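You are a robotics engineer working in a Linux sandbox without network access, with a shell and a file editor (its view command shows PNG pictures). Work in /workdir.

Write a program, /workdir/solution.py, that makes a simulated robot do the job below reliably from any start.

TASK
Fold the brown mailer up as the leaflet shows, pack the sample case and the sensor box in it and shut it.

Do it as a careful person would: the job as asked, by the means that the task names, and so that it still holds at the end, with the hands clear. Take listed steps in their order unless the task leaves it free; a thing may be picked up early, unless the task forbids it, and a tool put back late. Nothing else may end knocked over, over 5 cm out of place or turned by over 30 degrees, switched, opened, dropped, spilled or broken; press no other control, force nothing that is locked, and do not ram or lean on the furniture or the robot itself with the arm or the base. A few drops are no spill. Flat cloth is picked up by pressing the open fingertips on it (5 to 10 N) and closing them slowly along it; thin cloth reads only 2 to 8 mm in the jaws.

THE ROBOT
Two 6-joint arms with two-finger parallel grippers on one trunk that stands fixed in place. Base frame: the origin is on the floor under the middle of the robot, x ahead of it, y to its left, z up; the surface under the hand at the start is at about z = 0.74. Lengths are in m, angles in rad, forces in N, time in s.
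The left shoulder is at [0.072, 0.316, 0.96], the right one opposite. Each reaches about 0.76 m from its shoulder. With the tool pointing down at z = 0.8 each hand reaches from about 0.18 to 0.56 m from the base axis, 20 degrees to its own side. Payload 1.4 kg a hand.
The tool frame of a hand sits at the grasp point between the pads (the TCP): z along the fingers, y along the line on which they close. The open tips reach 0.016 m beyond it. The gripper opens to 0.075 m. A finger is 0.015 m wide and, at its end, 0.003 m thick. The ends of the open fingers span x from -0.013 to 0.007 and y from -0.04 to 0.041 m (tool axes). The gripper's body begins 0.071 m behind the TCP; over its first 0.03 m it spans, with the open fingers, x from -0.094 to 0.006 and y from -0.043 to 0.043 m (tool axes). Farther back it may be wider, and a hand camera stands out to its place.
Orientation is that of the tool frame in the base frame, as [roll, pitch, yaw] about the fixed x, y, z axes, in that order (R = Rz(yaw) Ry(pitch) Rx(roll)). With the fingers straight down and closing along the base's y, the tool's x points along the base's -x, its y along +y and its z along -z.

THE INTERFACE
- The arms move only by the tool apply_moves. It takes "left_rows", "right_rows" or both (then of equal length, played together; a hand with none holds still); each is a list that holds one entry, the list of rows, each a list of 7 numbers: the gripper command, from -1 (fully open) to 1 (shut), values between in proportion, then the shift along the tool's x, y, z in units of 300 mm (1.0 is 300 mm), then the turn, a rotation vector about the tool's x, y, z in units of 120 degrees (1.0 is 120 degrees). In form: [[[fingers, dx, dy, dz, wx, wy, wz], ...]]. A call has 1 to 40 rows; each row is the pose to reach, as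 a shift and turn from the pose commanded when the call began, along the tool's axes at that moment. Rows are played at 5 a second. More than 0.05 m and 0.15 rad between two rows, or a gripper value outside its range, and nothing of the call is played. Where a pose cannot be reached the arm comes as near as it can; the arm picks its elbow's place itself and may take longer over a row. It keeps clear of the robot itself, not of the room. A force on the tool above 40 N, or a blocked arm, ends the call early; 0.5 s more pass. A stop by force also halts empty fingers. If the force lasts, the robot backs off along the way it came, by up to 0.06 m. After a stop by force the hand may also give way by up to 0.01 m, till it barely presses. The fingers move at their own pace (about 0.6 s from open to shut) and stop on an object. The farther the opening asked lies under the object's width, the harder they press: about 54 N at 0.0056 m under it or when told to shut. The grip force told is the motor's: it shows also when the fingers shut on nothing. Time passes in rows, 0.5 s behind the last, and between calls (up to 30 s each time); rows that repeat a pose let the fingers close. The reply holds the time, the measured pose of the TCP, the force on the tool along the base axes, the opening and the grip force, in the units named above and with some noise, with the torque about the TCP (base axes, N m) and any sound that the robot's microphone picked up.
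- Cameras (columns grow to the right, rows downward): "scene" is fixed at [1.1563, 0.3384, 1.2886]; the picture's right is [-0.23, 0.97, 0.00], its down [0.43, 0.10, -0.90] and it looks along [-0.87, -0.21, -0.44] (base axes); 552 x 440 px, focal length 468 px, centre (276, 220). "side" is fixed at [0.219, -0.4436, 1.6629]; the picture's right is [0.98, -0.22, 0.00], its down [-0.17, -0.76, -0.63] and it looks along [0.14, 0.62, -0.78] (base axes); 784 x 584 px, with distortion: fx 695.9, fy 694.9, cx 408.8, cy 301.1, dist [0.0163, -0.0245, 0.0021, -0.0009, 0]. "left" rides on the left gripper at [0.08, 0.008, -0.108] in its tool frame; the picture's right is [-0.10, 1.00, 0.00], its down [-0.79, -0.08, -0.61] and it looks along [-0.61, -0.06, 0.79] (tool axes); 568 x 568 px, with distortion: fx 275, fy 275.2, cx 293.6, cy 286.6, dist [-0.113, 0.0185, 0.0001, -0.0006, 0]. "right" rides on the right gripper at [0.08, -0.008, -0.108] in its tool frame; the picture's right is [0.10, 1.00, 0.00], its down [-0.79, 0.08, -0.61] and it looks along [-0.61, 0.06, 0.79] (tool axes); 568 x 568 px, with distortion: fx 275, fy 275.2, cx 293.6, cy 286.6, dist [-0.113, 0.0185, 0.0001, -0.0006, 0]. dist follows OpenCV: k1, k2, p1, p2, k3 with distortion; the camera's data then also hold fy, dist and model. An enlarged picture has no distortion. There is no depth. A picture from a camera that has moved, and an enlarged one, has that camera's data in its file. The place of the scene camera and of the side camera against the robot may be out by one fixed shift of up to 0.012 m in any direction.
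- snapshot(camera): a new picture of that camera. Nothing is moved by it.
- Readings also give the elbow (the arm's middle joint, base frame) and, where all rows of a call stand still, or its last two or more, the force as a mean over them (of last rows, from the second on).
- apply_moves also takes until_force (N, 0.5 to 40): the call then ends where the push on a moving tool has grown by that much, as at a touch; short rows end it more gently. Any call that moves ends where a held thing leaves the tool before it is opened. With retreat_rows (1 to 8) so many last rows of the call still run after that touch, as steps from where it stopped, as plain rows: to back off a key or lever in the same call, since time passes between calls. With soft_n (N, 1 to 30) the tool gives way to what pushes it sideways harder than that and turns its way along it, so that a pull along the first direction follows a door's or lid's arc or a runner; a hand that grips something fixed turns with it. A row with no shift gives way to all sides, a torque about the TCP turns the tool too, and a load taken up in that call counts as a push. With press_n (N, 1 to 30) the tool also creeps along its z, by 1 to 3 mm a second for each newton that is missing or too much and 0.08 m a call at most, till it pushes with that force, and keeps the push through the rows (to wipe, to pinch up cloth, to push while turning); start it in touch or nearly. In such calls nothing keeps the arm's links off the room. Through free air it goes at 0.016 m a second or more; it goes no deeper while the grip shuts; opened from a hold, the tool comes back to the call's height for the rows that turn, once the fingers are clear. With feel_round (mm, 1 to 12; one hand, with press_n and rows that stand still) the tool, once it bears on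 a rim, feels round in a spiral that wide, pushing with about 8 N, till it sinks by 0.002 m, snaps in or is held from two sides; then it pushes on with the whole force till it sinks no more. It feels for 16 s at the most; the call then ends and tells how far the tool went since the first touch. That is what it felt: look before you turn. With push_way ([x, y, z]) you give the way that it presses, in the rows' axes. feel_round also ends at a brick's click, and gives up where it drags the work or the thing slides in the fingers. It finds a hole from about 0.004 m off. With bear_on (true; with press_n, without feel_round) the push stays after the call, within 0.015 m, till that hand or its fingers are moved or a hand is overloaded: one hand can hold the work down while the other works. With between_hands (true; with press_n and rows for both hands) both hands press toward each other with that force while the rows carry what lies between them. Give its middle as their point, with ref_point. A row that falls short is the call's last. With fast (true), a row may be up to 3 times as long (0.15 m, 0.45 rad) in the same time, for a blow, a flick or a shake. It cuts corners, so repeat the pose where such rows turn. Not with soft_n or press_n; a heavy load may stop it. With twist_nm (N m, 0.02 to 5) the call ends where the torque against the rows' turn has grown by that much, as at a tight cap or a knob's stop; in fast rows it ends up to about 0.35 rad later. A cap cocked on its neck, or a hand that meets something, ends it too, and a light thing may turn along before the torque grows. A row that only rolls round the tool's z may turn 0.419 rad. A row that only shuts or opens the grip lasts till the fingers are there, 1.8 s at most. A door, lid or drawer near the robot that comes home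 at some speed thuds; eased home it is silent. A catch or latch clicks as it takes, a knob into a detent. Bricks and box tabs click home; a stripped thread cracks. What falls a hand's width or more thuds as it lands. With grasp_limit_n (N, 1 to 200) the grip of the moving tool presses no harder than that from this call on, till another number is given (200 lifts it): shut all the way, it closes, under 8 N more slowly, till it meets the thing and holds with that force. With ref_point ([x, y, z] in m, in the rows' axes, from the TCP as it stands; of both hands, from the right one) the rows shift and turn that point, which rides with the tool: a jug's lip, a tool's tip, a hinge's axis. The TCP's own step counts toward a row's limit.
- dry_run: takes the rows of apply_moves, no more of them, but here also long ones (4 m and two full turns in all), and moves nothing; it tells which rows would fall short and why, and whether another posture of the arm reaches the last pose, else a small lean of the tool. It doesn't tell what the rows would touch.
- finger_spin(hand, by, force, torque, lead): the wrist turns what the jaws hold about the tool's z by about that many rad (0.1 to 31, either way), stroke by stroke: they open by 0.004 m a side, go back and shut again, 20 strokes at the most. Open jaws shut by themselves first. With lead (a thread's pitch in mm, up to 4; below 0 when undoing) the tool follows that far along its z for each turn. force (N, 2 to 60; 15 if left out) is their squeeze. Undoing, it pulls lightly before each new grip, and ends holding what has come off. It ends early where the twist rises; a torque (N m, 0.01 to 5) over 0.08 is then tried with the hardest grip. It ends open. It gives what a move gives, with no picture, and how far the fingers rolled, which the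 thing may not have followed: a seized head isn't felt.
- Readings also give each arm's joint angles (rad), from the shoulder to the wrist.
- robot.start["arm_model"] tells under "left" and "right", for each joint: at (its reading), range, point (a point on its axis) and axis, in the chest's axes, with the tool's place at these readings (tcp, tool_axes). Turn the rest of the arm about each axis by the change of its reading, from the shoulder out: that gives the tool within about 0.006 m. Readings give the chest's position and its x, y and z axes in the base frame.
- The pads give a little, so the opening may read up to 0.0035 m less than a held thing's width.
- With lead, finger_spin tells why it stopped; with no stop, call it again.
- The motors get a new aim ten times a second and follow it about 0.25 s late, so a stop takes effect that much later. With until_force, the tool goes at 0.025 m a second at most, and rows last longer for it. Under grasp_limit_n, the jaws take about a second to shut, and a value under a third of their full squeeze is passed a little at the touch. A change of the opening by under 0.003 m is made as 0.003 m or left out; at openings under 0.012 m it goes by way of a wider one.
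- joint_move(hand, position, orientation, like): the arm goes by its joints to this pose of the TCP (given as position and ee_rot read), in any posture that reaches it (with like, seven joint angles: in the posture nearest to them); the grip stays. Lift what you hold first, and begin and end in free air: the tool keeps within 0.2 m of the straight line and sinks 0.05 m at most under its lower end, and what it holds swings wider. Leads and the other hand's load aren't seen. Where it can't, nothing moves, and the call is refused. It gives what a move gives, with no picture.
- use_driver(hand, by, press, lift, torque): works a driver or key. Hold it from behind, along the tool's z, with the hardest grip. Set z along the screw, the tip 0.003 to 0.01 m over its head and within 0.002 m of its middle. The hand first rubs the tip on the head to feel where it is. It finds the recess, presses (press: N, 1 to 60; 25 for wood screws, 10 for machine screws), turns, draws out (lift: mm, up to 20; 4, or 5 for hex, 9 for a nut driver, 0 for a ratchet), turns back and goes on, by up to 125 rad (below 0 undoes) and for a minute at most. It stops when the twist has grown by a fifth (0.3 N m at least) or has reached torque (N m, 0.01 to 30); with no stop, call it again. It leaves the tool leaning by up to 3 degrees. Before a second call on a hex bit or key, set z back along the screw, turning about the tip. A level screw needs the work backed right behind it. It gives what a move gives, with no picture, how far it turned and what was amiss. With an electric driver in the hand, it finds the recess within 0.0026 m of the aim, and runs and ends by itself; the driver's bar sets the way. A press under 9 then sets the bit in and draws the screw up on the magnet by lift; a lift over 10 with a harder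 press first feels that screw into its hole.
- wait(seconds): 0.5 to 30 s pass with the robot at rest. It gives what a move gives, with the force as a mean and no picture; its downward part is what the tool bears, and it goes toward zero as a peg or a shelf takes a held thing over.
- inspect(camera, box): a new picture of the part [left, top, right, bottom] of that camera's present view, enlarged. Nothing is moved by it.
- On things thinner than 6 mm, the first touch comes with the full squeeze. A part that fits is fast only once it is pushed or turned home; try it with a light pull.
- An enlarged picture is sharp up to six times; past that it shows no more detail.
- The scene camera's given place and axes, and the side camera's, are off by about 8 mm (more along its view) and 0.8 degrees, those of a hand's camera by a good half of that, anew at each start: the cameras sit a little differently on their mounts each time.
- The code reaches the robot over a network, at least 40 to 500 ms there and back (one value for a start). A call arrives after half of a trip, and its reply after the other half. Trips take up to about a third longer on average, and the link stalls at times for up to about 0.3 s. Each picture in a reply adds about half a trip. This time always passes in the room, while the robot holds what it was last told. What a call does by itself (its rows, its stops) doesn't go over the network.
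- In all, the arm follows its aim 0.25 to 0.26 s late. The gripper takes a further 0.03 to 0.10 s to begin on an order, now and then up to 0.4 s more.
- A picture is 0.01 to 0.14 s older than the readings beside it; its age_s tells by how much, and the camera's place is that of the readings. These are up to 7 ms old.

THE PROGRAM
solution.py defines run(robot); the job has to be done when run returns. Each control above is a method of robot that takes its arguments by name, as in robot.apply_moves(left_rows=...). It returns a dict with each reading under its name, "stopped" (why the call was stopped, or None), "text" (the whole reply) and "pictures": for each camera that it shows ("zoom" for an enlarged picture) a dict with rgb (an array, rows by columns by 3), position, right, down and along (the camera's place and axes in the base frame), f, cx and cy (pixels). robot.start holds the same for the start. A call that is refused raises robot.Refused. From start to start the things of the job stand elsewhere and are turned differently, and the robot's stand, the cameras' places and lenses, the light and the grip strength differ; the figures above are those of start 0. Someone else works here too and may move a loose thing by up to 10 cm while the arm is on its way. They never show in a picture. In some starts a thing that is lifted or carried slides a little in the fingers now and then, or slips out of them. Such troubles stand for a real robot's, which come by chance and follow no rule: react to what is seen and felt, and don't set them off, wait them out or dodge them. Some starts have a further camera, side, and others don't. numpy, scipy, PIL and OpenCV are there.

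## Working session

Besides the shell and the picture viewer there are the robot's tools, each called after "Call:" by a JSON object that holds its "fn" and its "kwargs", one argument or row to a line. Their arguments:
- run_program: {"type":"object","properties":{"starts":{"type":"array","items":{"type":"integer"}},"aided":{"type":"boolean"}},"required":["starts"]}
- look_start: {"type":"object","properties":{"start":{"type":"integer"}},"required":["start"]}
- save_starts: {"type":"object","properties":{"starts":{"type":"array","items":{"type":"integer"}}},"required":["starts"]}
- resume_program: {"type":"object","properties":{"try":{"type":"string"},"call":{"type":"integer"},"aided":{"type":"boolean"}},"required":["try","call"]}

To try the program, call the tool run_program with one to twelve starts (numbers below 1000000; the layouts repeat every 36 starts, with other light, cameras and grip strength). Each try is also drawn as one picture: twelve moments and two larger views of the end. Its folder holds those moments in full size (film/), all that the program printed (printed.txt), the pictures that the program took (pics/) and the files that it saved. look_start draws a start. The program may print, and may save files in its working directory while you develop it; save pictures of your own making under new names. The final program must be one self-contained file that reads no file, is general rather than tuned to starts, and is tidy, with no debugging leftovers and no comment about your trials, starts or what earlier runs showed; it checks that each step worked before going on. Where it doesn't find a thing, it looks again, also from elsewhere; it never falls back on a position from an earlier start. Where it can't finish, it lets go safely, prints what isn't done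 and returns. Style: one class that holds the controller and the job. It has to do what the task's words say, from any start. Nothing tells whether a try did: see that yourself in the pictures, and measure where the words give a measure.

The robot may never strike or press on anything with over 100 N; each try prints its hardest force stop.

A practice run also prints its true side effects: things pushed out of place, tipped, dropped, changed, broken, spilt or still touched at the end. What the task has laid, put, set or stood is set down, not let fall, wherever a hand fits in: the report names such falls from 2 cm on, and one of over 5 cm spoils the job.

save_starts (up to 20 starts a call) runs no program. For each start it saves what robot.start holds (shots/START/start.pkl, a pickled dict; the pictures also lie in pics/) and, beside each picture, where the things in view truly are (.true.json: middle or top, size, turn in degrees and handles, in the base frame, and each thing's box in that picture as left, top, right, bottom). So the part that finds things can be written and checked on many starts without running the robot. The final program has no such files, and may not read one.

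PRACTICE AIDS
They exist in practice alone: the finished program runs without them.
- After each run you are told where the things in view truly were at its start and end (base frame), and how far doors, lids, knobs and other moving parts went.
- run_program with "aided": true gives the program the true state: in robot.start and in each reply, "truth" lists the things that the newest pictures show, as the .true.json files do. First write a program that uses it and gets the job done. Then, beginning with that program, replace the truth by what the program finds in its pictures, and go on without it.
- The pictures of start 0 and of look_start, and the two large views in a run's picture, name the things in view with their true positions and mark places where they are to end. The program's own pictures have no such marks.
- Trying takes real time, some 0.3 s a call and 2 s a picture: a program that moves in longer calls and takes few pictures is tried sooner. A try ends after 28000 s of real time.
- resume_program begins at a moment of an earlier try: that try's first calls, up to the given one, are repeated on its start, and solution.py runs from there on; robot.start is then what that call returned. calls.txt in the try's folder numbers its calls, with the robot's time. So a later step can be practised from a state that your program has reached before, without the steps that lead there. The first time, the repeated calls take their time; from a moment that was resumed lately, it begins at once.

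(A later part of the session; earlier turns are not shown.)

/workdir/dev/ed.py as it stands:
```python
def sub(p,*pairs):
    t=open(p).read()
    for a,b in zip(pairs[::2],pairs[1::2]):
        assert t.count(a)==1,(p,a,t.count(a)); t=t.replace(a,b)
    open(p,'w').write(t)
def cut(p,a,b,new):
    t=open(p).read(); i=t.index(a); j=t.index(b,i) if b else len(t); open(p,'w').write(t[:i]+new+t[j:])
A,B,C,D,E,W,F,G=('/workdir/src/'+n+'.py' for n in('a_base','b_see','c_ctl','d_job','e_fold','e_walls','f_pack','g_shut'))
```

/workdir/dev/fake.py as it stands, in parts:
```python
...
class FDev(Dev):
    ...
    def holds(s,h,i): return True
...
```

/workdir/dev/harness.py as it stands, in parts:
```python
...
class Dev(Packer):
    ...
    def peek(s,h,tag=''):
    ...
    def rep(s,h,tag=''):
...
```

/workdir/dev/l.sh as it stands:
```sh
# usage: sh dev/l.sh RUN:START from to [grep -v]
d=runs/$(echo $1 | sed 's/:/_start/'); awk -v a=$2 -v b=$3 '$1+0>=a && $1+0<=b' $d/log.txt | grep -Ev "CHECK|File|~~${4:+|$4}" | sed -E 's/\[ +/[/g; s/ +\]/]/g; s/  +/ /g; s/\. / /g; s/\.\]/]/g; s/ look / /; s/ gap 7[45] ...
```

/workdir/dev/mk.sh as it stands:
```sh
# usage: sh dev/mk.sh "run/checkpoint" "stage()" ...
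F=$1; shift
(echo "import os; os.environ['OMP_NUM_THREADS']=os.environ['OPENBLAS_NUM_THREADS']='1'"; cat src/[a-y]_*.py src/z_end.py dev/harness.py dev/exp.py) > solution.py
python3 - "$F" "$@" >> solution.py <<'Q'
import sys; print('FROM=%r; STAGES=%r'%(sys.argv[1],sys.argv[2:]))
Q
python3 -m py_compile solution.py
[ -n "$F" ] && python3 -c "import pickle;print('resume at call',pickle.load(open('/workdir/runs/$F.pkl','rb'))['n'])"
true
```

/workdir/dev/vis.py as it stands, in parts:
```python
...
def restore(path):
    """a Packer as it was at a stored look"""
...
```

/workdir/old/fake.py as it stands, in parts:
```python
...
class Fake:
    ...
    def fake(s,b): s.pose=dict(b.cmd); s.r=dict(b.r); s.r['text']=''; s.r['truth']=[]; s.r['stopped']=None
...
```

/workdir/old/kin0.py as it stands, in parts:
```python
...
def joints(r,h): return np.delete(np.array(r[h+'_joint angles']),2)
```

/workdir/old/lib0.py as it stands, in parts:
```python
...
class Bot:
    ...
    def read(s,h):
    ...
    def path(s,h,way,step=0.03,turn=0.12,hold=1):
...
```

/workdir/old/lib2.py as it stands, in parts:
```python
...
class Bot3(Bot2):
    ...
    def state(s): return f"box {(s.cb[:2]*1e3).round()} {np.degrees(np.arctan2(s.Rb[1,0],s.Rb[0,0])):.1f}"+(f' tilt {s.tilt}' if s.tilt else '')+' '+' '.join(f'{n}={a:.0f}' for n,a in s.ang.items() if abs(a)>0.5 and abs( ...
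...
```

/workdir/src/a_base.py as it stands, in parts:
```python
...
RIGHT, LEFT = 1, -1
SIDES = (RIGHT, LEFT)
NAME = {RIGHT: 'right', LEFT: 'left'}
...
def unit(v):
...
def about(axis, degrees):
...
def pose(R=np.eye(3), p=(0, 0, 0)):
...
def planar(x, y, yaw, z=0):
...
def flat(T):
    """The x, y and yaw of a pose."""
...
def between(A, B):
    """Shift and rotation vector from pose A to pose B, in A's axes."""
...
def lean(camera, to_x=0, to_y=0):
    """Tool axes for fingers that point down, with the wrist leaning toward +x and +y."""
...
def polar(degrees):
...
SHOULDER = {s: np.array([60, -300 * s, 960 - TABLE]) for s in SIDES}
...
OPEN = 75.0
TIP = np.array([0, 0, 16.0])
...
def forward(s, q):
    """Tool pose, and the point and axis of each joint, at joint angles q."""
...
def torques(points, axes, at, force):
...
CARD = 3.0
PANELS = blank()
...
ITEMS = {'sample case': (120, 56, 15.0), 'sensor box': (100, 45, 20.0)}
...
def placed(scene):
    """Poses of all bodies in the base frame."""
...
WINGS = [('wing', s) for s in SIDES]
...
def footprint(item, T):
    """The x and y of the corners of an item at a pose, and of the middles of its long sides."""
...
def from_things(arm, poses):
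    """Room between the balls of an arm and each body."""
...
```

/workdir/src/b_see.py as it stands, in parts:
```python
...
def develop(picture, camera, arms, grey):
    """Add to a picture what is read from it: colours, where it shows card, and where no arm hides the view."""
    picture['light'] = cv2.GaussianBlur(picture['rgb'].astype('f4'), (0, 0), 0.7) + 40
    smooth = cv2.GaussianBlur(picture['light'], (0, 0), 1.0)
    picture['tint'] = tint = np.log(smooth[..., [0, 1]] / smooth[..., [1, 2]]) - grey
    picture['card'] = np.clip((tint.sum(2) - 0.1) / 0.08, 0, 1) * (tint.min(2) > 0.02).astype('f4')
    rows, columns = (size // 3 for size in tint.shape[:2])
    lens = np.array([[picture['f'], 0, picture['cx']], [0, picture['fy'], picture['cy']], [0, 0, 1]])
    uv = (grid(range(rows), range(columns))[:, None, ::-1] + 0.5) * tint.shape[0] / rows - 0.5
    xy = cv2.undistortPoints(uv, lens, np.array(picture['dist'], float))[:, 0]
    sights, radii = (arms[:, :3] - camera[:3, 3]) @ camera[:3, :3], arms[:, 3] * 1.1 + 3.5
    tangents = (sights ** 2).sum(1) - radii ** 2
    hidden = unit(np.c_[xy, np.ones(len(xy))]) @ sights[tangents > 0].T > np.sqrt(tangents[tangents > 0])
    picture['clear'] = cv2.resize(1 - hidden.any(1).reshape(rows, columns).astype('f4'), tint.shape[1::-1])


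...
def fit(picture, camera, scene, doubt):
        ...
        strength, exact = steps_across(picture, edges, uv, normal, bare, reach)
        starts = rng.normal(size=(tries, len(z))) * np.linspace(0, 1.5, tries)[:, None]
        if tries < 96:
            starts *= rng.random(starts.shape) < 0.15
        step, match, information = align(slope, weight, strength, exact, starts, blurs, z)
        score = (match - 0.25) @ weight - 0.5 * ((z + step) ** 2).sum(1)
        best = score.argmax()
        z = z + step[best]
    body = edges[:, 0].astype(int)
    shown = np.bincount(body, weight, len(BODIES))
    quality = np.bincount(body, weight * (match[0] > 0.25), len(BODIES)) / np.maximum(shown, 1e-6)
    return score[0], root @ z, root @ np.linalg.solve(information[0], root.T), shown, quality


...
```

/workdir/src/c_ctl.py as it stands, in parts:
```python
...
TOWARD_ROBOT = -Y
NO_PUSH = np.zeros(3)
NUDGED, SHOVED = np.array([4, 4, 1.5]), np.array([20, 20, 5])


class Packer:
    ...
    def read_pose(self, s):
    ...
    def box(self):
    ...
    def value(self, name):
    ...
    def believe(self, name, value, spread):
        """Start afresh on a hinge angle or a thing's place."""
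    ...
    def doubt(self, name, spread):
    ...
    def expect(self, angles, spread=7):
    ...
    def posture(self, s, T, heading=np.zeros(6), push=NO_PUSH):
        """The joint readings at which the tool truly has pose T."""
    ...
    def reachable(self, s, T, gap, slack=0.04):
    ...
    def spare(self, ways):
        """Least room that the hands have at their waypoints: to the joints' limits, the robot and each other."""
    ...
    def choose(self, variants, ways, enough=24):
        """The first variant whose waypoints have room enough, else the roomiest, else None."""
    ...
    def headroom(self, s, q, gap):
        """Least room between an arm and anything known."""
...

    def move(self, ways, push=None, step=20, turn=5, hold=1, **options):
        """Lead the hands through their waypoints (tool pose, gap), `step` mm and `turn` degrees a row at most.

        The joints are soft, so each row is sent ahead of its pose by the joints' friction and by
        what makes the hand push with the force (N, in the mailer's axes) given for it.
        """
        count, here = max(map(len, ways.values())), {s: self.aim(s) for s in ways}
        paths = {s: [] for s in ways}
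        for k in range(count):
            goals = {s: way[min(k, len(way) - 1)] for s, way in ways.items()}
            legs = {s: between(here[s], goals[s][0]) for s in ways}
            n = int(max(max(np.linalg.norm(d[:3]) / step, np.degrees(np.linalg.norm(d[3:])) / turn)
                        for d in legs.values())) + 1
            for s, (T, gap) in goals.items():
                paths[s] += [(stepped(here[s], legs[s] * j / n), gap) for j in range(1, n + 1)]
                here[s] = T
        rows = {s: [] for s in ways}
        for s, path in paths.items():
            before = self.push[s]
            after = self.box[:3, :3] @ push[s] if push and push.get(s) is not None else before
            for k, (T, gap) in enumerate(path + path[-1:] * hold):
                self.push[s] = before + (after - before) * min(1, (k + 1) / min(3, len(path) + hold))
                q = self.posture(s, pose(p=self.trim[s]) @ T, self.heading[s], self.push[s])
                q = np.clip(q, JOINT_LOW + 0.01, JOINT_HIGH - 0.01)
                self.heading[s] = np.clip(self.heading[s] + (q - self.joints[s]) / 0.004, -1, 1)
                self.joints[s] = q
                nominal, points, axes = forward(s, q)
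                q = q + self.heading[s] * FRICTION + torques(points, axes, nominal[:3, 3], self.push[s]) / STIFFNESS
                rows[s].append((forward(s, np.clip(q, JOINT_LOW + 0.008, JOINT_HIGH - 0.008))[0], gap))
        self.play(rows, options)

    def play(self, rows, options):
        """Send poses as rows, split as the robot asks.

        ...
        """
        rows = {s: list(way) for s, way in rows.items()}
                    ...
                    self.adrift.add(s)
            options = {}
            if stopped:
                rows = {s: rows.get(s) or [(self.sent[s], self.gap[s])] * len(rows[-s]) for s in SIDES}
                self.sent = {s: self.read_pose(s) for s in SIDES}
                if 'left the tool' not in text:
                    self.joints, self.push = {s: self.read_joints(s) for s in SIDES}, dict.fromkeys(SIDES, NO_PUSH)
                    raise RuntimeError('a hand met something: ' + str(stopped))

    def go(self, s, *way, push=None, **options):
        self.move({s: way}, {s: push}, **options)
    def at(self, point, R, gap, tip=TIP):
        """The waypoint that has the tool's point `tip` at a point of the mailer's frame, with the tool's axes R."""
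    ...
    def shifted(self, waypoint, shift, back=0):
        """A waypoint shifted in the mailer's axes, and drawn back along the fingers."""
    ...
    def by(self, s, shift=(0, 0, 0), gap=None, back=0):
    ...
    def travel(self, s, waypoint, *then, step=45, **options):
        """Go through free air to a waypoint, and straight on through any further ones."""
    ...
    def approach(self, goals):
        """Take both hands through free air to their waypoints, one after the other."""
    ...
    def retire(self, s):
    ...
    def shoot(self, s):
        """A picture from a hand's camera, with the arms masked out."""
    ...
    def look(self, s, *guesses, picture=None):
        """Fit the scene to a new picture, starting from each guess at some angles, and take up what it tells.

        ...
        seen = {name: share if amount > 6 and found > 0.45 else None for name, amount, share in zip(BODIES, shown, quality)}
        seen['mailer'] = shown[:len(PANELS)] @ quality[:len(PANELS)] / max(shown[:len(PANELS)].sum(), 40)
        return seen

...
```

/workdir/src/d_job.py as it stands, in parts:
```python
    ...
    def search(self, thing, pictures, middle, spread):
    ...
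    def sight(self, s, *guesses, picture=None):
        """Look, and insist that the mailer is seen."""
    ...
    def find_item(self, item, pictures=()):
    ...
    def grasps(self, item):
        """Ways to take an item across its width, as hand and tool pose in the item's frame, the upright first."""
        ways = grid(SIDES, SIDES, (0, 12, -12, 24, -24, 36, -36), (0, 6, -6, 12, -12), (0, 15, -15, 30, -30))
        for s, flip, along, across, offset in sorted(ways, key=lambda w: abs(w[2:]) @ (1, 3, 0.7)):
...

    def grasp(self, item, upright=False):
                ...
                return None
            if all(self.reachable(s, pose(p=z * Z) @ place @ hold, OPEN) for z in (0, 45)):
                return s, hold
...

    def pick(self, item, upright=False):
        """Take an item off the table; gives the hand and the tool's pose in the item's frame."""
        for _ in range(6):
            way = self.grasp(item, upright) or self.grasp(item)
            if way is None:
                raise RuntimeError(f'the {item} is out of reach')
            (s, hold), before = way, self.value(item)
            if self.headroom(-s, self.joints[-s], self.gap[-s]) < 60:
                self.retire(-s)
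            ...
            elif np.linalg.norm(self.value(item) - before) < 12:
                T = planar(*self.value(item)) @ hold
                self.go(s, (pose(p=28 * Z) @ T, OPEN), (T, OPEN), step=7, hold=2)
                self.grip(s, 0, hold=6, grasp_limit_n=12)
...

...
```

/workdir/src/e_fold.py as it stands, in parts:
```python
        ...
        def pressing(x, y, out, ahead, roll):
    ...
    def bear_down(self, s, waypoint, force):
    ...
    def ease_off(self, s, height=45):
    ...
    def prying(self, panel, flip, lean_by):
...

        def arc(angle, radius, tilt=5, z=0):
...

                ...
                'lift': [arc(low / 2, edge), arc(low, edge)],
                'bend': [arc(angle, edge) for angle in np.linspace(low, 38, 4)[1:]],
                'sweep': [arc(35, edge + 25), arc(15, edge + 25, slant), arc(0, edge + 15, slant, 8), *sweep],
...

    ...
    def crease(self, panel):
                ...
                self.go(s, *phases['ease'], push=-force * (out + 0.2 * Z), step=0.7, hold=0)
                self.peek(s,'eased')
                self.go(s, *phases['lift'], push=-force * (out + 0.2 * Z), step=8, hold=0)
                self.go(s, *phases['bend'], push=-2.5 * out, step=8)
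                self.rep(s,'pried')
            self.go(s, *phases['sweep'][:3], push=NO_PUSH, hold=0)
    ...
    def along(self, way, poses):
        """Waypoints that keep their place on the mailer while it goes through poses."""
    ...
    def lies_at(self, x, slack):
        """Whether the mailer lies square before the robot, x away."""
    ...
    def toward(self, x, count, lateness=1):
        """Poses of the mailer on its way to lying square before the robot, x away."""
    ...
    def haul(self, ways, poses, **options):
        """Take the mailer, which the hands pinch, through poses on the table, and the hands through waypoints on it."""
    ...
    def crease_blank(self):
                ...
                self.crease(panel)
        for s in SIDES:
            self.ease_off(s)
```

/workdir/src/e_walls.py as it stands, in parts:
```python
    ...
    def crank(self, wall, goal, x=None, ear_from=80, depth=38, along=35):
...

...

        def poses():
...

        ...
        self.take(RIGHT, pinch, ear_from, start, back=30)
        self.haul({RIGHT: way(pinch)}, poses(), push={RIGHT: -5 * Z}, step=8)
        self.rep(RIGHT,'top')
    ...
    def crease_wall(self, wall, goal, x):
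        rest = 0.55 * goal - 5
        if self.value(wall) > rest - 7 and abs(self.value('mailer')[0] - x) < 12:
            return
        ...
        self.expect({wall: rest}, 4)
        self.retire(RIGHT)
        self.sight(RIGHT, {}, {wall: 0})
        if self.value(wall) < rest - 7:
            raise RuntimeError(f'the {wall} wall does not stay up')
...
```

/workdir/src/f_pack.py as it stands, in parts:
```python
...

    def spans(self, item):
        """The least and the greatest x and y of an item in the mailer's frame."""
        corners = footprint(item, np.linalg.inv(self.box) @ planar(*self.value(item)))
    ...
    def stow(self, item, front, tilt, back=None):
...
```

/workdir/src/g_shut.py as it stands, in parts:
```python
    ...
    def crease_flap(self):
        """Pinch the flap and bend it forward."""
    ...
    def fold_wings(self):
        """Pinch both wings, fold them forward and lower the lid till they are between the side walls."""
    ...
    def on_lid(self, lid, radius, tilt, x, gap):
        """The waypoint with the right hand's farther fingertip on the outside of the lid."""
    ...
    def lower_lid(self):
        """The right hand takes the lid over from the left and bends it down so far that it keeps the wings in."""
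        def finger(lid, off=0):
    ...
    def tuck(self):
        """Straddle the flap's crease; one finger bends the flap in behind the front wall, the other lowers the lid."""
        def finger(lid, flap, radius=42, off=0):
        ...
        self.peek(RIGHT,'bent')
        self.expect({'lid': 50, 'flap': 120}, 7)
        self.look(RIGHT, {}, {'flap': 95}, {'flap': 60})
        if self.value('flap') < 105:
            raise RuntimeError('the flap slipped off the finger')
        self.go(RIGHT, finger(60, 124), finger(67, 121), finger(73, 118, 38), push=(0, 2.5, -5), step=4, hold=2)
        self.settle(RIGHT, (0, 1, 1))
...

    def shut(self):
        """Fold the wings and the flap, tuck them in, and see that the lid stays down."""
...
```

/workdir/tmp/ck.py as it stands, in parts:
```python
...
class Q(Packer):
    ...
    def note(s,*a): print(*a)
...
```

```bash
cd /workdir; : > dev/exp.py; cat > tmp/e.py <<'E'
exec(open('dev/ed.py').read())
# push limit, late push, silent drop
sub(C,"def move(self, ways, push=None, step=20, turn=5, hold=1, **options):","def move(self, ways, push=None, step=20, turn=5, hold=1, late=False, **options):",
"""what makes the hand push with the force (N, in the mailer's axes) given for it.
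""","""what makes the hand push with the force (N, in the mailer's axes) given for it. The push builds
        up at once, or else late on the way.
""",
"""            after = self.box[:3, :3] @ push[s] if push and push.get(s) is not None else before
""","""            after = self.box[:3, :3] @ push[s] if push and push.get(s) is not None else before
            nominal, points, axes = forward(s, self.posture(s, path[-1][0]))
            after = after / max(1, abs(torques(points, axes, nominal[:3, 3], after)).max() / MOST_TORQUE)
""",
"""                self.push[s] = before + (after - before) * min(1, (k + 1) / min(3, len(path) + hold))
""","""                share = ((k + 1) / len(path)) ** 3 if late else (k + 1) / min(3, len(path) + hold)
                self.push[s] = before + (after - before) * min(1, share)
""",
"""            options = {}
            if stopped:
""","""            options = {}
            if not stopped and any(map(self.slack, SIDES)):
                stopped, self.adrift = 'it gave way', set(SIDES)
            if stopped:
""",
"""    def play(self, rows, options):
""","""    def slack(self, s):
        \"\"\"Whether a hand that was sent far beyond what it presses on has stopped pressing.\"\"\"
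        return (np.linalg.norm(self.push[s]) > 17 and np.linalg.norm(self.reply[NAME[s] + '_force']) < 10
                and np.linalg.norm(between(self.sent[s], self.read_pose(s))[:3]) > 60)

    def play(self, rows, options):
""",
"NO_PUSH = np.zeros(3)\n","NO_PUSH = np.zeros(3)\nMOST_TORQUE = 11.0\n")
sub(W,"self.haul({RIGHT: way(pinch)}, poses(), push={RIGHT: -5 * Z}, step=8)","self.haul({RIGHT: way(pinch)}, poses(), push={RIGHT: -5 * Z}, late=True, step=8)",
"if self.value(wall) > rest - 7 and","if self.value(wall) > 0.6 * rest and","if self.value(wall) < rest - 7:","if self.value(wall) < 0.6 * rest:")
sub(E,"""'bend': [arc(angle, edge) for angle in np.linspace(low, 38, 4)[1:]],""","""'bend': [arc(low + (38 - low) * k, edge * (1 - 0.04 * k), 5 + 15 * k) for k in (0.33, 0.67, 1)],""",
"""self.go(s, *phases['bend'], push=-2.5 * out, step=8)
                self.rep(s,'pried')""","""self.go(s, *phases['bend'], push=-3.5 * out, step=8)
                self.rep(s,'pried')""",
"                self.peek(s,'eased')\n","")
cut(G,"        self.expect({'lid': 50, 'flap': 120}, 7)\n","        self.go(RIGHT, finger(60, 124)","")
# rake
sub(D,"(0, 6, -6, 12, -12), (0, 15","(0, 6, -6), (0, 15",
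"""            if way is None:
                raise RuntimeError(f'the {item} is out of reach')
""","""            if way is None:
                self.rake(item)
                continue
""",
"""    def pick(self, item, upright=False):
""","""    def still_there(self, s, item):
        \"\"\"Look at an item from close by; if it has been moved, find it again.\"\"\"
        before = self.value(item)
        self.doubt(item, (5, 5, 4, 0))
        if (self.look(s)[item] or 0) > 0.6:
            return np.linalg.norm(self.value(item) - before) < 12
        place, score = self.search(item, [self.shoot(s)], before[:3], (130, 130, 180))
        self.note(item,'near',place,score)
        self.believe(item, (*place, 0), (6, 6, 6, 0.01)) if score > 0.55 else self.find_item(item)
        return False

    def rake(self, item):
        \"\"\"Draw an item that lies too far off nearer, with the shut fingertips pressed on its top.\"\"\"
        def room(pull):
            corners = footprint(item, pose(p=pull) @ planar(*place))
            return min(20, from_things(np.c_[corners, np.zeros((6, 2))], placed(self.scene))[:len(PANELS)].min())

        def raking(tilt, roll):
            R = lean(about(Z, roll) @ home, *tilt * home[:2])
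            return [(pose(R, top + shift - R @ TIP), 0) for shift in (40 * Z, 0, pull)]

        place = self.value(item)
        top = np.r_[place[:2], ITEMS[item][2] + 4]
        s = min(SIDES, key=lambda t: np.linalg.norm(SHOULDER[t] - top))
        home = unit((SHOULDER[s] - top) * (1, 1, 0))
        pull = max((100 * about(Z, turn) @ home for turn in (0, 20, -20, 40, -40)), key=room)
        way = self.choose(itertools.starmap(raking, itertools.product((25, 35, 45, 55), (0, 60, -60))), lambda way: {s: way})
        if way is None:
            raise RuntimeError(f'the {item} is out of reach')
        self.travel(s, way[0])
        if self.still_there(s, item):
            shift = pose(p=(self.value(item) - place)[:3] * (1, 1, 0))
            self.bear_down(s, (shift @ way[1][0], 0), 4)
            self.go(s, (shift @ way[2][0], 0), step=7)
            self.rep(s,'raked')
            self.ease_off(s)
            self.believe(item, self.value(item) + np.r_[pull, 0], (10, 10, 10, 0.01))
            self.still_there(s, item)

    def pick(self, item, upright=False):
""")
cut(D,"            (s, hold), before = way, self.value(item)\n","                T = planar(*self.value(item)) @ hold\n","""            s, hold = way
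            if self.headroom(-s, self.joints[-s], self.gap[-s]) < 60:
                self.retire(-s)
            self.travel(s, (pose(p=45 * Z) @ planar(*self.value(item)) @ hold, OPEN))
            if self.still_there(s, item):
""")
sub(D,"if all(self.reachable(s, pose(p=z * Z) @ place @ hold, OPEN) for z in (0, 45)):","if all(self.reachable(s, pose(p=z * Z) @ place @ hold, OPEN, 0.06) for z in (0, 45)):")
# vision
sub(B,"""    picture['card'] = np.clip((tint.sum(2) - 0.1) / 0.08, 0, 1) * (tint.min(2) > 0.02).astype('f4')
""","""    glare = (smooth[..., 0] > 285) & (smooth[..., 2] < 270)
    tint[glare, 0] = np.maximum(tint[glare, 0], 0.03)
    picture['card'] = np.clip((tint.sum(2) - 0.1) / 0.08, 0, 1) * (tint.min(2) > 0.02).astype('f4')
""",
"""    body = edges[:, 0].astype(int)
    shown =""","""    body = edges[:, 0].astype(int)
    weight = weight * np.where((bare == 0) & (body < len(PANELS)), 0.3, 1)
    shown =""")
E
python3 tmp/e.py; cat > tmp/q.py <<'E'
import sys
exec(''.join(open(f'/workdir/src/{n}.py').read() for n in('a_base','b_see','c_ctl'))); exec(open('/workdir/dev/vis.py').read())
cv2.setNumThreads(1); rng=np.random.default_rng(0)
for run in sys.argv[1:]:
    good=[];bad=[]
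    for f in sorted(glob.glob(f'runs/{run}/looks/*.pkl')):
        b,h,p=restore(f)
        if 'after' not in b.d or rng.random()<0.5: continue
        st,cv=b.state.copy(),b.cov.copy()
        good.append((b.look(h,*b.d['guesses'],picture=p)['mailer'],int(f[-8:-4])))
        if rng.random()<0.5:
            b.state,b.cov=st,cv; b.state[68:70]+=100*polar(rng.uniform(0,360)); b.state[70]+=rng.normal()*15; s=b.look(h,picture=p)['mailer']
            bad.append((s,int(f[-8:-4]),round(np.linalg.norm((b.state-b.d['after'])[68:70]))))
    print(run,len(good),'low',[(round(float(a),2),n) for a,n in sorted(good)[:7]],'med %.2f'%np.median([g[0] for g in good]))
    print('   bad',[(round(float(a),2),n,e) for a,n,e in sorted(bad)[::-1] if e>15][:6])
E
(python3 tmp/q.py 098_start0 097_start4 & python3 tmp/q.py 098_start35 098_start24 ; wait)
```

```text
098_start0 53 low [(0.0, 4), (0.0, 37), (0.0, 48), (0.11, 40), (0.43, 421), (0.54, 448), (0.57, 430)] med 0.86
   bad [(0.24, 13, 99), (0.2, 300, 98), (0.17, 286, 99), (0.16, 15, 100), (0.14, 448, 99), (0.13, 180, 101)]
097_start4 37 low [(0.0, 303), (0.61, 385), (0.62, 401), (0.69, 352), (0.7, 180), (0.71, 350), (0.73, 273)] med 0.88
   bad [(0.44, 363, 100), (0.23, 360, 104), (0.17, 125, 65), (0.13, 33, 99), (0.11, 350, 100), (0.1, 298, 100)]
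098_start35 61 low [(0.0, 4), (0.0, 386), (0.0, 595), (0.41, 579), (0.66, 462), (0.67, 564), (0.68, 241)] med 0.83
   bad [(0.62, 413, 55), (0.39, 515, 100), (0.28, 303, 91), (0.27, 47, 94), (0.22, 13, 103), (0.17, 275, 100)]
098_start24 58 low [(0.0, 21), (0.78, 45), (0.83, 13), (0.83, 30), (0.86, 86), (0.86, 75), (0.86, 62)] med 0.89
   bad [(0.26, 37, 101), (0.21, 197, 100), (0.18, 23, 99), (0.18, 178, 100), (0.18, 384, 100), (0.17, 491, 100)]
```

```bash
cd /workdir; for x in 097:4:303 098:35:386 098:35:595 098:35:579 098:0:421; do IFS=: read a b c <<<$x; W=120 sh dev/l.sh $a:$b $c $c | head -1; done; sed -i 's/max(shown\[:len(PANELS)\].sum(), 40)/max(shown[:len(PANELS)].sum(), 25)/' src/c_ctl.py; python3 tmp/v.py 098:35 579 595 413
```

```text
303 l 0.00 d[-0.4 0.2 1.5] box[374 -7.7 -91] e[-1 -3.7 -0] front=89(-) lr=94(-) li=86(-) sampl[372.6 406.4 -56.6](1.0)e[
386 l 0.00 d[0 0 0] box[373.6 -5 -90.1] e[0.6 -2 0.9] lr=94(-) li=86(-)
595 r 0.00 d[0 0 0] box[416.2 -3.4 -88.5] e[43.2 193.6 59.5] lid=90!12(-) flap=90!78(-) rw=88!42(-) lw=92!-2(-)
579 r 0.43 d[0 0 0] box[416.2 -3.4 -88.5] e[0.2 -2.4 -0.5] lid=50!24(-) flap=120!128(-) rw=88!50(-) lw=92!50(-)
```

View /workdir/tmp/a.png

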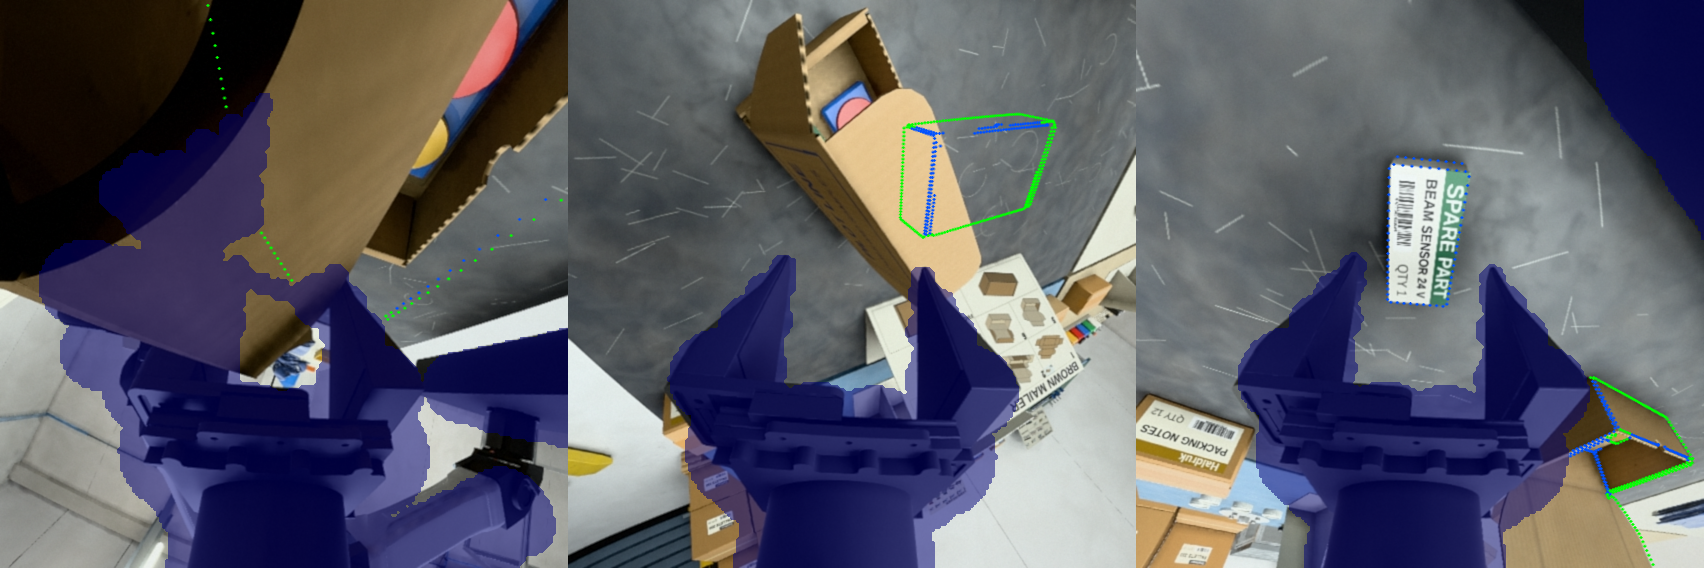

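```bash
cd /workdir; cat > tmp/e.py <<'E'
exec(open('dev/ed.py').read())
sub(F,"""    def spans(self, item):
""","""    def place_tray(self, x):
        \"\"\"If the folded mailer has been shifted, take it between the two hands and slide it back.\"\"\"
        def beside(s, off):
            return self.at((s * (111 + off), -15, 22), lean(camera, s * tilt), 0)

        for _ in range(4):
            if self.lies_at(x, 4):
                return
            poses = self.toward(x, 8)
            for count, tilt, camera in itertools.product((8, 5, 3), (30, 15, 45), (-Y, Y)):
                ways = {s: [beside(s, 35), *self.along([beside(s, 0), beside(s, 35)], 2 * [poses[count - 1]])] for s in SIDES}
                if self.spare(ways) > 12:
                    break
            else:
                raise RuntimeError('the mailer is out of reach')
            self.approach({s: self.shifted(beside(s, 35), 30 * Z) for s in SIDES})
            self.move({s: [beside(s, 30)] for s in SIDES}, hold=0)
            self.move({s: [beside(s, 0)] for s in SIDES}, {s: -4 * s * X for s in SIDES}, step=5, late=True, hold=2)
            before = self.box
            self.haul({s: [beside(s, 0)] * count for s in SIDES}, poses[:count], step=8)
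            self.peek(RIGHT,'slid')
            self.move({s: [beside(s, 35)] for s in SIDES}, dict.fromkeys(SIDES, NO_PUSH))
            self.move({s: [self.by(s, back=50)] for s in SIDES}, hold=0)
            for item in ITEMS:
                T = np.linalg.inv(before) @ planar(*self.value(item))
                if (abs(T[:2, 3]) < (108, 66)).all():
                    self.believe(item, (*flat(self.box @ T), CARD), (5, 5, 4, 0.01))
            for s in SIDES:
                self.retire(s)
                self.sight(s)
        raise RuntimeError('the mailer does not come into place')

    def spans(self, item):
""",
"""        self.retire(RIGHT)
        self.stow('sample case'""","""        self.place_tray(self.tray_x + 5)
        self.retire(RIGHT)
        self.stow('sample case'""")
cut(G,"    def shut(self):","        for s in SIDES:\n            self.retire(s)\n","""    def press_lid(self):
        \"\"\"Press home a lid whose flap is in.\"\"\"
        lid = self.value('lid')
        self.travel(RIGHT, self.shifted(self.on_lid(lid, 105, 0, 0, 0), 30 * Z))
        self.go(RIGHT, *[self.on_lid(angle, 105, 0, 0, 0) for angle in (lid, 90)], push=-10 * Z, late=True, step=5, hold=4)
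        self.ease_off(RIGHT)
        self.expect({'lid': 90, 'flap': 90}, 3)

    def shut(self):
        \"\"\"Fold the wings and the flap, tuck them in, and see that the lid stays down.\"\"\"
        if self.value('lid') < 65 or self.value('flap') < 80:
            self.place_tray(self.tray_x + 15 if min(map(self.value, WINGS)) < 75 else 405)
            if self.value('flap') < 35:
                self.crease_flap()
            if min(map(self.value, WINGS)) < 75:
                self.fold_wings()
                self.lower_lid()
            self.tuck()
        elif self.value('lid') < 86:
            self.press_lid()
""")
E
python3 tmp/e.py; sed -n 1,40p dev/fake.py | head -50; (N=900 timeout 500 python3 dev/fake.py 13:800 2>&1 | tail -8 | cut -c1-200) ; sh dev/mk.sh "" "work()"
```

```text
# offline robot: exact kinematics, pictures drawn from the model, no physics (the scene follows what the program expects)
import sys,os,pickle
src=open('/workdir/solution.py').read(); exec(compile(src,'solution.py','exec'))
from scipy.spatial.transform import Rotation as Rot
LAY=pickle.load(open('/workdir/tmp/layouts.pkl','rb'))
class Fake:
    Refused=ValueError
    def __init__(s,n):
        s.start=pickle.load(open(f'/workdir/shots/{n}/start.pkl','rb')); s.r=dict(s.start,text='',stopped=None); s.scene=truth_scene(LAY[n].values(),np.zeros(SCENE_SIZE))
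    def apply_moves(s,**k):
        for h in SIDES:
            if NAME[h]+'_rows' in k:
                W=np.array(k[NAME[h]+'_rows'][0]); assert len(W)<=40 and abs(W[:,0]).max()<=1; s.r['clock']+=0.2*len(W)/sum('rows' in a for a in k)
                w=W[-1]; T=stepped(B.sent[h],np.r_[w[1:4]*300,w[4:]*np.radians(120)]); q=B.joints[h]; T=forward(h,q)[0]
                s.r[NAME[h]+'_position']=list((T[:3,3]+TABLE*Z)/1e3); s.r[NAME[h]+'_ee_rot']=list(Rot.from_matrix(T[:3,:3]).as_euler('xyz')); s.r[NAME[h]+'_joint angles']=list(np.insert(q,2,0)); s.r[NAME[h]+'_finger_gap']=0.0375*(1-w[0])
                if w[0]==1: s.r[NAME[h]+'_finger_gap']=0.0022
        s.r['clock']+=0.7; return dict(s.r)
    def joint_move(s,**k): return dict(s.r)
    def wait(s,**k): return dict(s.r)
    def snapshot(s,camera): return {'pictures':{camera:s.start['pictures'][camera]},'text':''}
class FDev(Dev):
    def __init__(s,robot):
        global B; B=s; Dev.__init__(s,robot)
    def shoot(s,h): return Packer.shoot(s,h)
    def look(s,h,*g,**k):
        for n,v in (g[0] if g else {}).items(): s.believe(n,v,1)
        s.n+=1
        return {n:1.0 for n in BODIES+['mailer']}
    def find_fingertips(s,h,p): return 1
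    def holds(s,h,i): return True
    def rep(s,*a): pass
    def save(s,name): pass
def hunt(views,marked,middle,spread,table=None):
    for n in ITEMS:
        if marked[0][1]==marks(n,B.scene)[0][1]: return R0.scene[SLOT[n]][:3],1
    return (R0.scene[:3] if spread[2]==180 else np.array(middle) if spread[2] in(60,25) else 2*np.array(middle)-B.value('mailer')),1
def table_map(views,p):
    c=TABLE_CELLS; m=(c[...,0]>DEPTH-540)&(c[...,0]<DEPTH)&(c[...,1]>-470)&(c[...,1]<640); return 8*cv2.distanceTransform(m.astype('u1'),cv2.DIST_L2,5)
Dev0=Dev; Dev=Dev
os.makedirs('/workdir/tmp/fake',exist_ok=True); os.chdir('/workdir/tmp/fake')
-- 13:800 depth 800 clock 39 calls 21
4 529 25 [0.0, -0.4, -0.2] None [''] ['arm_model']
5 529 25 [0.0, -0.4, -0.2] None [''] ['arm_model']
11 400 31 [0.0, -0.4, -0.2] None [''] ['arm_model']
12 400 31 [0.0, -0.4, -0.2] None [''] ['arm_model']
18 461 25 [0.0, -0.4, -0.2] None [''] ['arm_model']
19 461 25 [0.0, -0.4, -0.2] None [''] ['arm_model']
```

```bash
cd /workdir; (N=900 timeout 500 python3 dev/fake.py 13:800 2>&1 | tail -12 | cut -c1-160)
```

```text
  File "solution.py", line 1579, in crease_blank
  File "solution.py", line 1564, in place_blank
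  File "solution.py", line 1406, in crease
  File "solution.py", line 1345, in bear_down
  File "solution.py", line 857, in press
  File "solution.py", line 829, in go
  File "solution.py", line 782, in move
  File "solution.py", line 2142, in play
  File "solution.py", line 822, in play
KeyError: 1
```

```bash
cd /workdir; cat > tmp/e.py <<'E'
exec(open('dev/ed.py').read())
sub(C,"""                rows = {s: rows.get(s) or [(self.sent[s], self.gap[s])] * len(rows[-s]) for s in SIDES}
                self.sent = {s: self.read_pose(s) for s in SIDES}
""","""                wanted, self.sent = self.sent, {s: self.read_pose(s) for s in SIDES}
""","""                    raise RuntimeError('a hand met something: ' + str(stopped))
""","""                    raise RuntimeError('a hand met something: ' + str(stopped))
                rows = {s: rows.get(s) or [(wanted[s], self.gap[s])] * len(rows[-s]) for s in SIDES}
""")
sub('dev/fake.py',"    def holds(s,h,i): return True\n","    def holds(s,h,i): return True\n    def slack(s,h): return False\n")
E
python3 tmp/e.py; sh dev/mk.sh "" "work()"; (N=900 timeout 500 python3 dev/fake.py 13:800 2>&1 | tail -12 | cut -c1-160)
```

```text
275 grip 2.2 0.0
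277 [0.3, 0.5, -0.2] 0.0 26.25
279 [0.3, 0.5, -0.2] 0.0 26.06
281 [0.3, 0.5, -0.2] 0.0 26.06
288 [0.3, 0.5, -0.2]
295 [0.3, 0.5, -0.2]
312 grip 2.2 0.1
314 [0.0, -0.4, -0.2] 0.1 26.25
316 [0.0, -0.4, -0.2] 0.1 26.06
318 [0.0, -0.4, -0.2] 0.1 26.06
325 [0.0, -0.4, -0.2]
```

Call:
{"fn": "run_program", "kwargs": {
  "starts": [0,8,13,24,27,35,37,39,53,58,61,68],
  "aided": true
}}

```text
start 0: the program ran to its end; ended at 1794 s after 764 calls; force stops 0; side effects: none; picture: runs/103_start0/film.png
truly, at the start (base frame, m): brown mailer middle [0.276, 0.125, 0.741], turned -59.0 degrees; sample case middle [0.415, 0.515, 0.749], turned 140.0 degrees; brown mailer inside top [0.279, 0.127, 0.743], turned -59.0 degrees; sensor box middle [0.397, -0.258, 0.75], turned -43.0 degrees; brown mailer left inner wall middle [0.166, 0.307, 0.741], turned to 0.0 degrees (shut 90.0, open 0.0); brown mailer left wall top middle [0.184, 0.276, 0.741], turned to 0.0 degrees (shut 90.0, open 0.0); brown mailer left back ear middle [0.29, 0.291, 0.741], turned to 0.0 degrees (shut 90.0, open 0.0); brown mailer left lid wing middle [0.383, 0.331, 0.741], turned to 0.0 degrees (shut 90.0, open 0.0); brown mailer left outer wall middle [0.203, 0.246, 0.741], turned to 0.0 degrees (shut 90.0, open 0.0); brown mailer right inner wall middle [0.385, -0.057, 0.741], turned to 0.0 degrees (shut 90.0, open 0.0); brown mailer right front ear middle [0.262, -0.041, 0.741], turned to -0.0 degrees (shut 90.0, open 0.0); brown mailer left front ear middle [0.122, 0.19, 0.741], turned to -0.0 degrees (shut 90.0, open 0.0); brown mailer right wall top middle [0.367, -0.027, 0.741], turned to 0.0 degrees (shut 90.0, open 0.0); brown mailer right outer wall middle [0.349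, 0.004, 0.741], turned to 0.0 degrees (shut 90.0, open 0.0)
truly, at the end (base frame, m): brown mailer middle [0.386, -0.014, 0.741], turned -87.0 degrees; sample case middle [0.356, -0.01, 0.752], turned 93.0 degrees; brown mailer inside top [0.39, -0.014, 0.743], turned -87.0 degrees; brown mailer right wall top middle [0.391, -0.119, 0.806], turned to 93.7 degrees (shut 90.0, open 0.0); brown mailer left wall top middle [0.381, 0.091, 0.806], turned to 93.0 degrees (shut 90.0, open 0.0); brown mailer right outer wall middle [0.391, -0.122, 0.774], turned to 89.6 degrees (shut 90.0, open 0.0); brown mailer right front ear middle [0.354, -0.121, 0.773], turned to 89.6 degrees (shut 90.0, open 0.0); brown mailer right lid wing middle [0.39, -0.111, 0.78], turned to 89.1 degrees (shut 90.0, open 0.0); brown mailer right inner wall middle [0.391, -0.115, 0.774], turned to 85.6 degrees (shut 90.0, open 0.0); brown mailer left outer wall middle [0.38, 0.094, 0.774], turned to 89.6 degrees (shut 90.0, open 0.0); brown mailer right back ear middle [0.427, -0.117, 0.772], turned to 89.6 degrees (shut 90.0, open 0.0); brown mailer left lid wing middle [0.381, 0.083, 0.78], turned to 89.1 degrees (shut 90.0, open 0.0); brown mailer left inner wall middle [0.381, 0.087, 0.774], turned to 86.4 degrees (shut 90.0, open 0.0); brown mailer left back ear middle [0.416, 0.093, 0.772], turned to 89.6 degrees (shut 90.0, open 0.0); brown mailer lid middle [0.386, -0.014, 0.804], turned to 90.9 degrees (shut 90.0, open 0.0); brown mailer front wall middle [0.319, -0.017, 0.774], turned to 89.2 degrees (shut 90.0, open 0.0)
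truly, parts that move: brown mailer left inner wall turns from 90 (shut) to 0 (open) degrees: 0 at the start, -0.6 to 107.8 on the way, 86.4 at the end; brown mailer left wall top turns from 90 (shut) to 0 (open) degrees: 0 at the start, -0.7 to 100.4 on the way, 93 at the end; brown mailer left back ear turns from 90 (shut) to 0 (open) degrees: 0 at the start, 0 to 130.5 on the way, 89.6 at the end; brown mailer left lid wing turns from 90 (shut) to 0 (open) degrees: 0 at the start, 0 to 92.7 on the way, 89.1 at the end; brown mailer left outer wall turns from 90 (shut) to 0 (open) degrees: 0 at the start, 0 to 106.8 on the way, 89.6 at the end; brown mailer right inner wall turns from 90 (shut) to 0 (open) degrees: 0 at the start, -0.6 to 106.2 on the way, 85.6 at the end; brown mailer right front ear turns from 90 (shut) to 0 (open) degrees: -0 at the start, -0 to 132.9 on the way, 89.6 at the end; brown mailer left front ear turns from 90 (shut) to 0 (open) degrees: -0 at the start, -0 to 133.4 on the way, 89.6 at the end
Trying again to crease the blank: the outer does not stay up.
Trying again to crease the blank: the outer does not stay up.
Trying again to crease the blank: the outer does not stay up.
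Trying again to crease the blank: the outer does not stay up.
The mailer is folded, packed and shut.

start 8: the program ran to its end; ended at 927 s after 393 calls; force stops 0; side effects: none; picture: runs/103_start8/film.png
truly, at the start (base frame, m): brown mailer middle [0.535, 0.203, 0.741], turned 97.0 degrees; sample case middle [0.545, 0.495, 0.749], turned -177.0 degrees; brown mailer inside top [0.531, 0.202, 0.743], turned 97.0 degrees; sensor box middle [0.704, -0.14, 0.75], turned 39.0 degrees; brown mailer right lid wing middle [0.324, 0.299, 0.741], turned to 0.0 degrees (shut 90.0, open 0.0); brown mailer right back ear middle [0.421, 0.325, 0.741], turned to 0.0 degrees (shut 90.0, open 0.0); brown mailer right inner wall middle [0.509, 0.413, 0.741], turned to 0.0 degrees (shut 90.0, open 0.0); brown mailer right wall top middle [0.513, 0.378, 0.741], turned to 0.0 degrees (shut 90.0, open 0.0); brown mailer tuck flap middle [0.247, 0.168, 0.741], turned to -0.0 degrees (shut 90.0, open 0.0)
truly, at the end (base frame, m): brown mailer middle [0.394, -0.007, 0.742], turned -90.0 degrees; sample case middle [0.408, 0.535, 0.749], turned 180.0 degrees; brown mailer inside top [0.398, -0.007, 0.743], turned -90.0 degrees; sensor box middle [0.444, -0.396, 0.75], turned 31.0 degrees; brown mailer right inner wall middle [0.393, -0.188, 0.816], turned to 1.2 degrees (shut 90.0, open 0.0); brown mailer left inner wall middle [0.395, 0.168, 0.821], turned to 1.3 degrees (shut 90.0, open 0.0); brown mailer right wall top middle [0.393, -0.164, 0.79], turned to 1.2 degrees (shut 90.0, open 0.0); brown mailer left wall top middle [0.394, 0.146, 0.793], turned to 1.2 degrees (shut 90.0, open 0.0); brown mailer right outer wall middle [0.393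, -0.138, 0.765], turned to 44.9 degrees (shut 90.0, open 0.0); brown mailer left outer wall middle [0.394, 0.123, 0.766], turned to 49.0 degrees (shut 90.0, open 0.0); brown mailer right front ear middle [0.295, -0.131, 0.764], turned to 50.3 degrees (shut 90.0, open 0.0); brown mailer left front ear middle [0.296, 0.11, 0.768], turned to 66.5 degrees (shut 90.0, open 0.0); brown mailer right back ear middle [0.478, -0.124, 0.779], turned to 66.7 degrees (shut 90.0, open 0.0); brown mailer left back ear middle [0.479, 0.11, 0.779], turned to 66.4 degrees (shut 90.0, open 0.0); brown mailer right lid wing middle [0.581, -0.129, 0.793], turned to 0.2 degrees (shut 90.0, open 0.0); brown mailer left lid wing middle [0.582, 0.114, 0.793], turned to 0.6 degrees (shut 90.0, open 0.0)
truly, parts that move: brown mailer right lid wing turns from 90 (shut) to 0 (open) degrees: 0 at the start, 0 to 0.2 on the way, 0.2 at the end; brown mailer right back ear turns from 90 (shut) to 0 (open) degrees: 0 at the start, 0 to 130.4 on the way, 66.7 at the end; brown mailer right inner wall turns from 90 (shut) to 0 (open) degrees: 0 at the start, -0.4 to 12.2 on the way, 1.2 at the end; brown mailer right wall top turns from 90 (shut) to 0 (open) degrees: 0 at the start, -0.7 to 13.1 on the way, 1.2 at the end; brown mailer tuck flap turns from 90 (shut) to 0 (open) degrees: -0 at the start, -0 to -0 on the way, 0 at the end; brown mailer left inner wall turns from 90 (shut) to 0 (open) degrees: 0 at the start, -0.2 to 11.2 on the way, 1.3 at the end; brown mailer left lid wing turns from 90 (shut) to 0 (open) degrees: 0 at the start, 0 to 0.6 on the way, 0.6 at the end; brown mailer left back ear turns from 90 (shut) to 0 (open) degrees: 0 at the start, 0 to 131.2 on the way, 66.4 at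 the end
Trying again to clear the things out of the way: cannot grasp the sensor box.
Trying again to fold the mailer up: the front wall is out of reach.
Trying again to fold the mailer up: the front wall is out of reach.
Trying again to fold the mailer up: the front wall is out of reach.
Stopped: the front wall is out of reach. Still to do: fold the mailer up, pack the things, shut the lid.

start 13: the program ran to its end; ended at 1004 s after 375 calls; force stops 0; side effects: none; picture: runs/103_start13/film.png
truly, at the start (base frame, m): brown mailer middle [0.413, 0.074, 0.741], turned -113.0 degrees; sample case middle [0.65, 0.413, 0.749], turned -91.0 degrees; brown mailer inside top [0.417, 0.073, 0.743], turned -113.0 degrees; sensor box middle [0.486, -0.326, 0.75], turned 124.0 degrees; brown mailer right inner wall middle [0.33, -0.121, 0.741], turned to 0.0 degrees (shut 90.0, open 0.0); brown mailer right wall top middle [0.344, -0.089, 0.741], turned to 0.0 degrees (shut 90.0, open 0.0); brown mailer right outer wall middle [0.358, -0.056, 0.741], turned to 0.0 degrees (shut 90.0, open 0.0); brown mailer right front ear middle [0.27, -0.012, 0.741], turned to -0.0 degrees (shut 90.0, open 0.0); brown mailer right back ear middle [0.45, -0.088, 0.741], turned to 0.0 degrees (shut 90.0, open 0.0); brown mailer front wall middle [0.322, 0.113, 0.741], turned to 0.0 degrees (shut 90.0, open 0.0); brown mailer right lid wing middle [0.548, -0.115, 0.741], turned to 0.0 degrees (shut 90.0, open 0.0); brown mailer back wall middle [0.504, 0.036, 0.741], turned to -0.0 degrees (shut 90.0, open 0.0); brown mailer lid middle [0.594, -0.002, 0.741], turned to -0.0 degrees (shut 90.0, open 0.0); brown mailer left front ear middle [0.376, 0.237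, 0.741], turned to -0.0 degrees (shut 90.0, open 0.0); brown mailer left inner wall middle [0.496, 0.27, 0.741], turned to 0.0 degrees (shut 90.0, open 0.0); brown mailer left outer wall middle [0.468, 0.204, 0.741], turned to 0.0 degrees (shut 90.0, open 0.0)
truly, at the end (base frame, m): brown mailer middle [0.401, -0.003, 0.77], turned -90.0 degrees; sample case middle [0.446, 0.453, 0.749], turned -90.0 degrees; brown mailer inside top [0.406, -0.003, 0.769], turned -90.0 degrees; sensor box middle [0.463, -0.397, 0.75], turned 120.0 degrees; brown mailer right inner wall middle [0.432, -0.187, 0.834], turned to 1.0 degrees (shut 90.0, open 0.0); brown mailer left inner wall middle [0.43, 0.185, 0.831], turned to 0.6 degrees (shut 90.0, open 0.0); brown mailer right wall top middle [0.421, -0.162, 0.811], turned to 1.0 degrees (shut 90.0, open 0.0); brown mailer left wall top middle [0.42, 0.158, 0.81], turned to 0.5 degrees (shut 90.0, open 0.0); brown mailer right front ear middle [0.362, -0.119, 0.834], turned to 67.0 degrees (shut 90.0, open 0.0); brown mailer left front ear middle [0.361, 0.114, 0.834], turned to 66.7 degrees (shut 90.0, open 0.0); brown mailer right outer wall middle [0.411, -0.135, 0.789], turned to 42.1 degrees (shut 90.0, open 0.0); brown mailer left outer wall middle [0.41, 0.131, 0.789], turned to 40.3 degrees (shut 90.0, open 0.0); brown mailer right back ear middle [0.493, -0.119, 0.769], turned to 66.2 degrees (shut 90.0, open 0.0); brown mailer left back ear middle [0.493, 0.116, 0.769], turned to 64.4 degrees (shut 90.0, open 0.0); brown mailer front wall middle [0.334, -0.003, 0.829], turned to 52.6 degrees (shut 90.0, open 0.0); brown mailer right lid wing middle [0.593, -0.123, 0.742], turned to 0.2 degrees (shut 90.0, open 0.0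)
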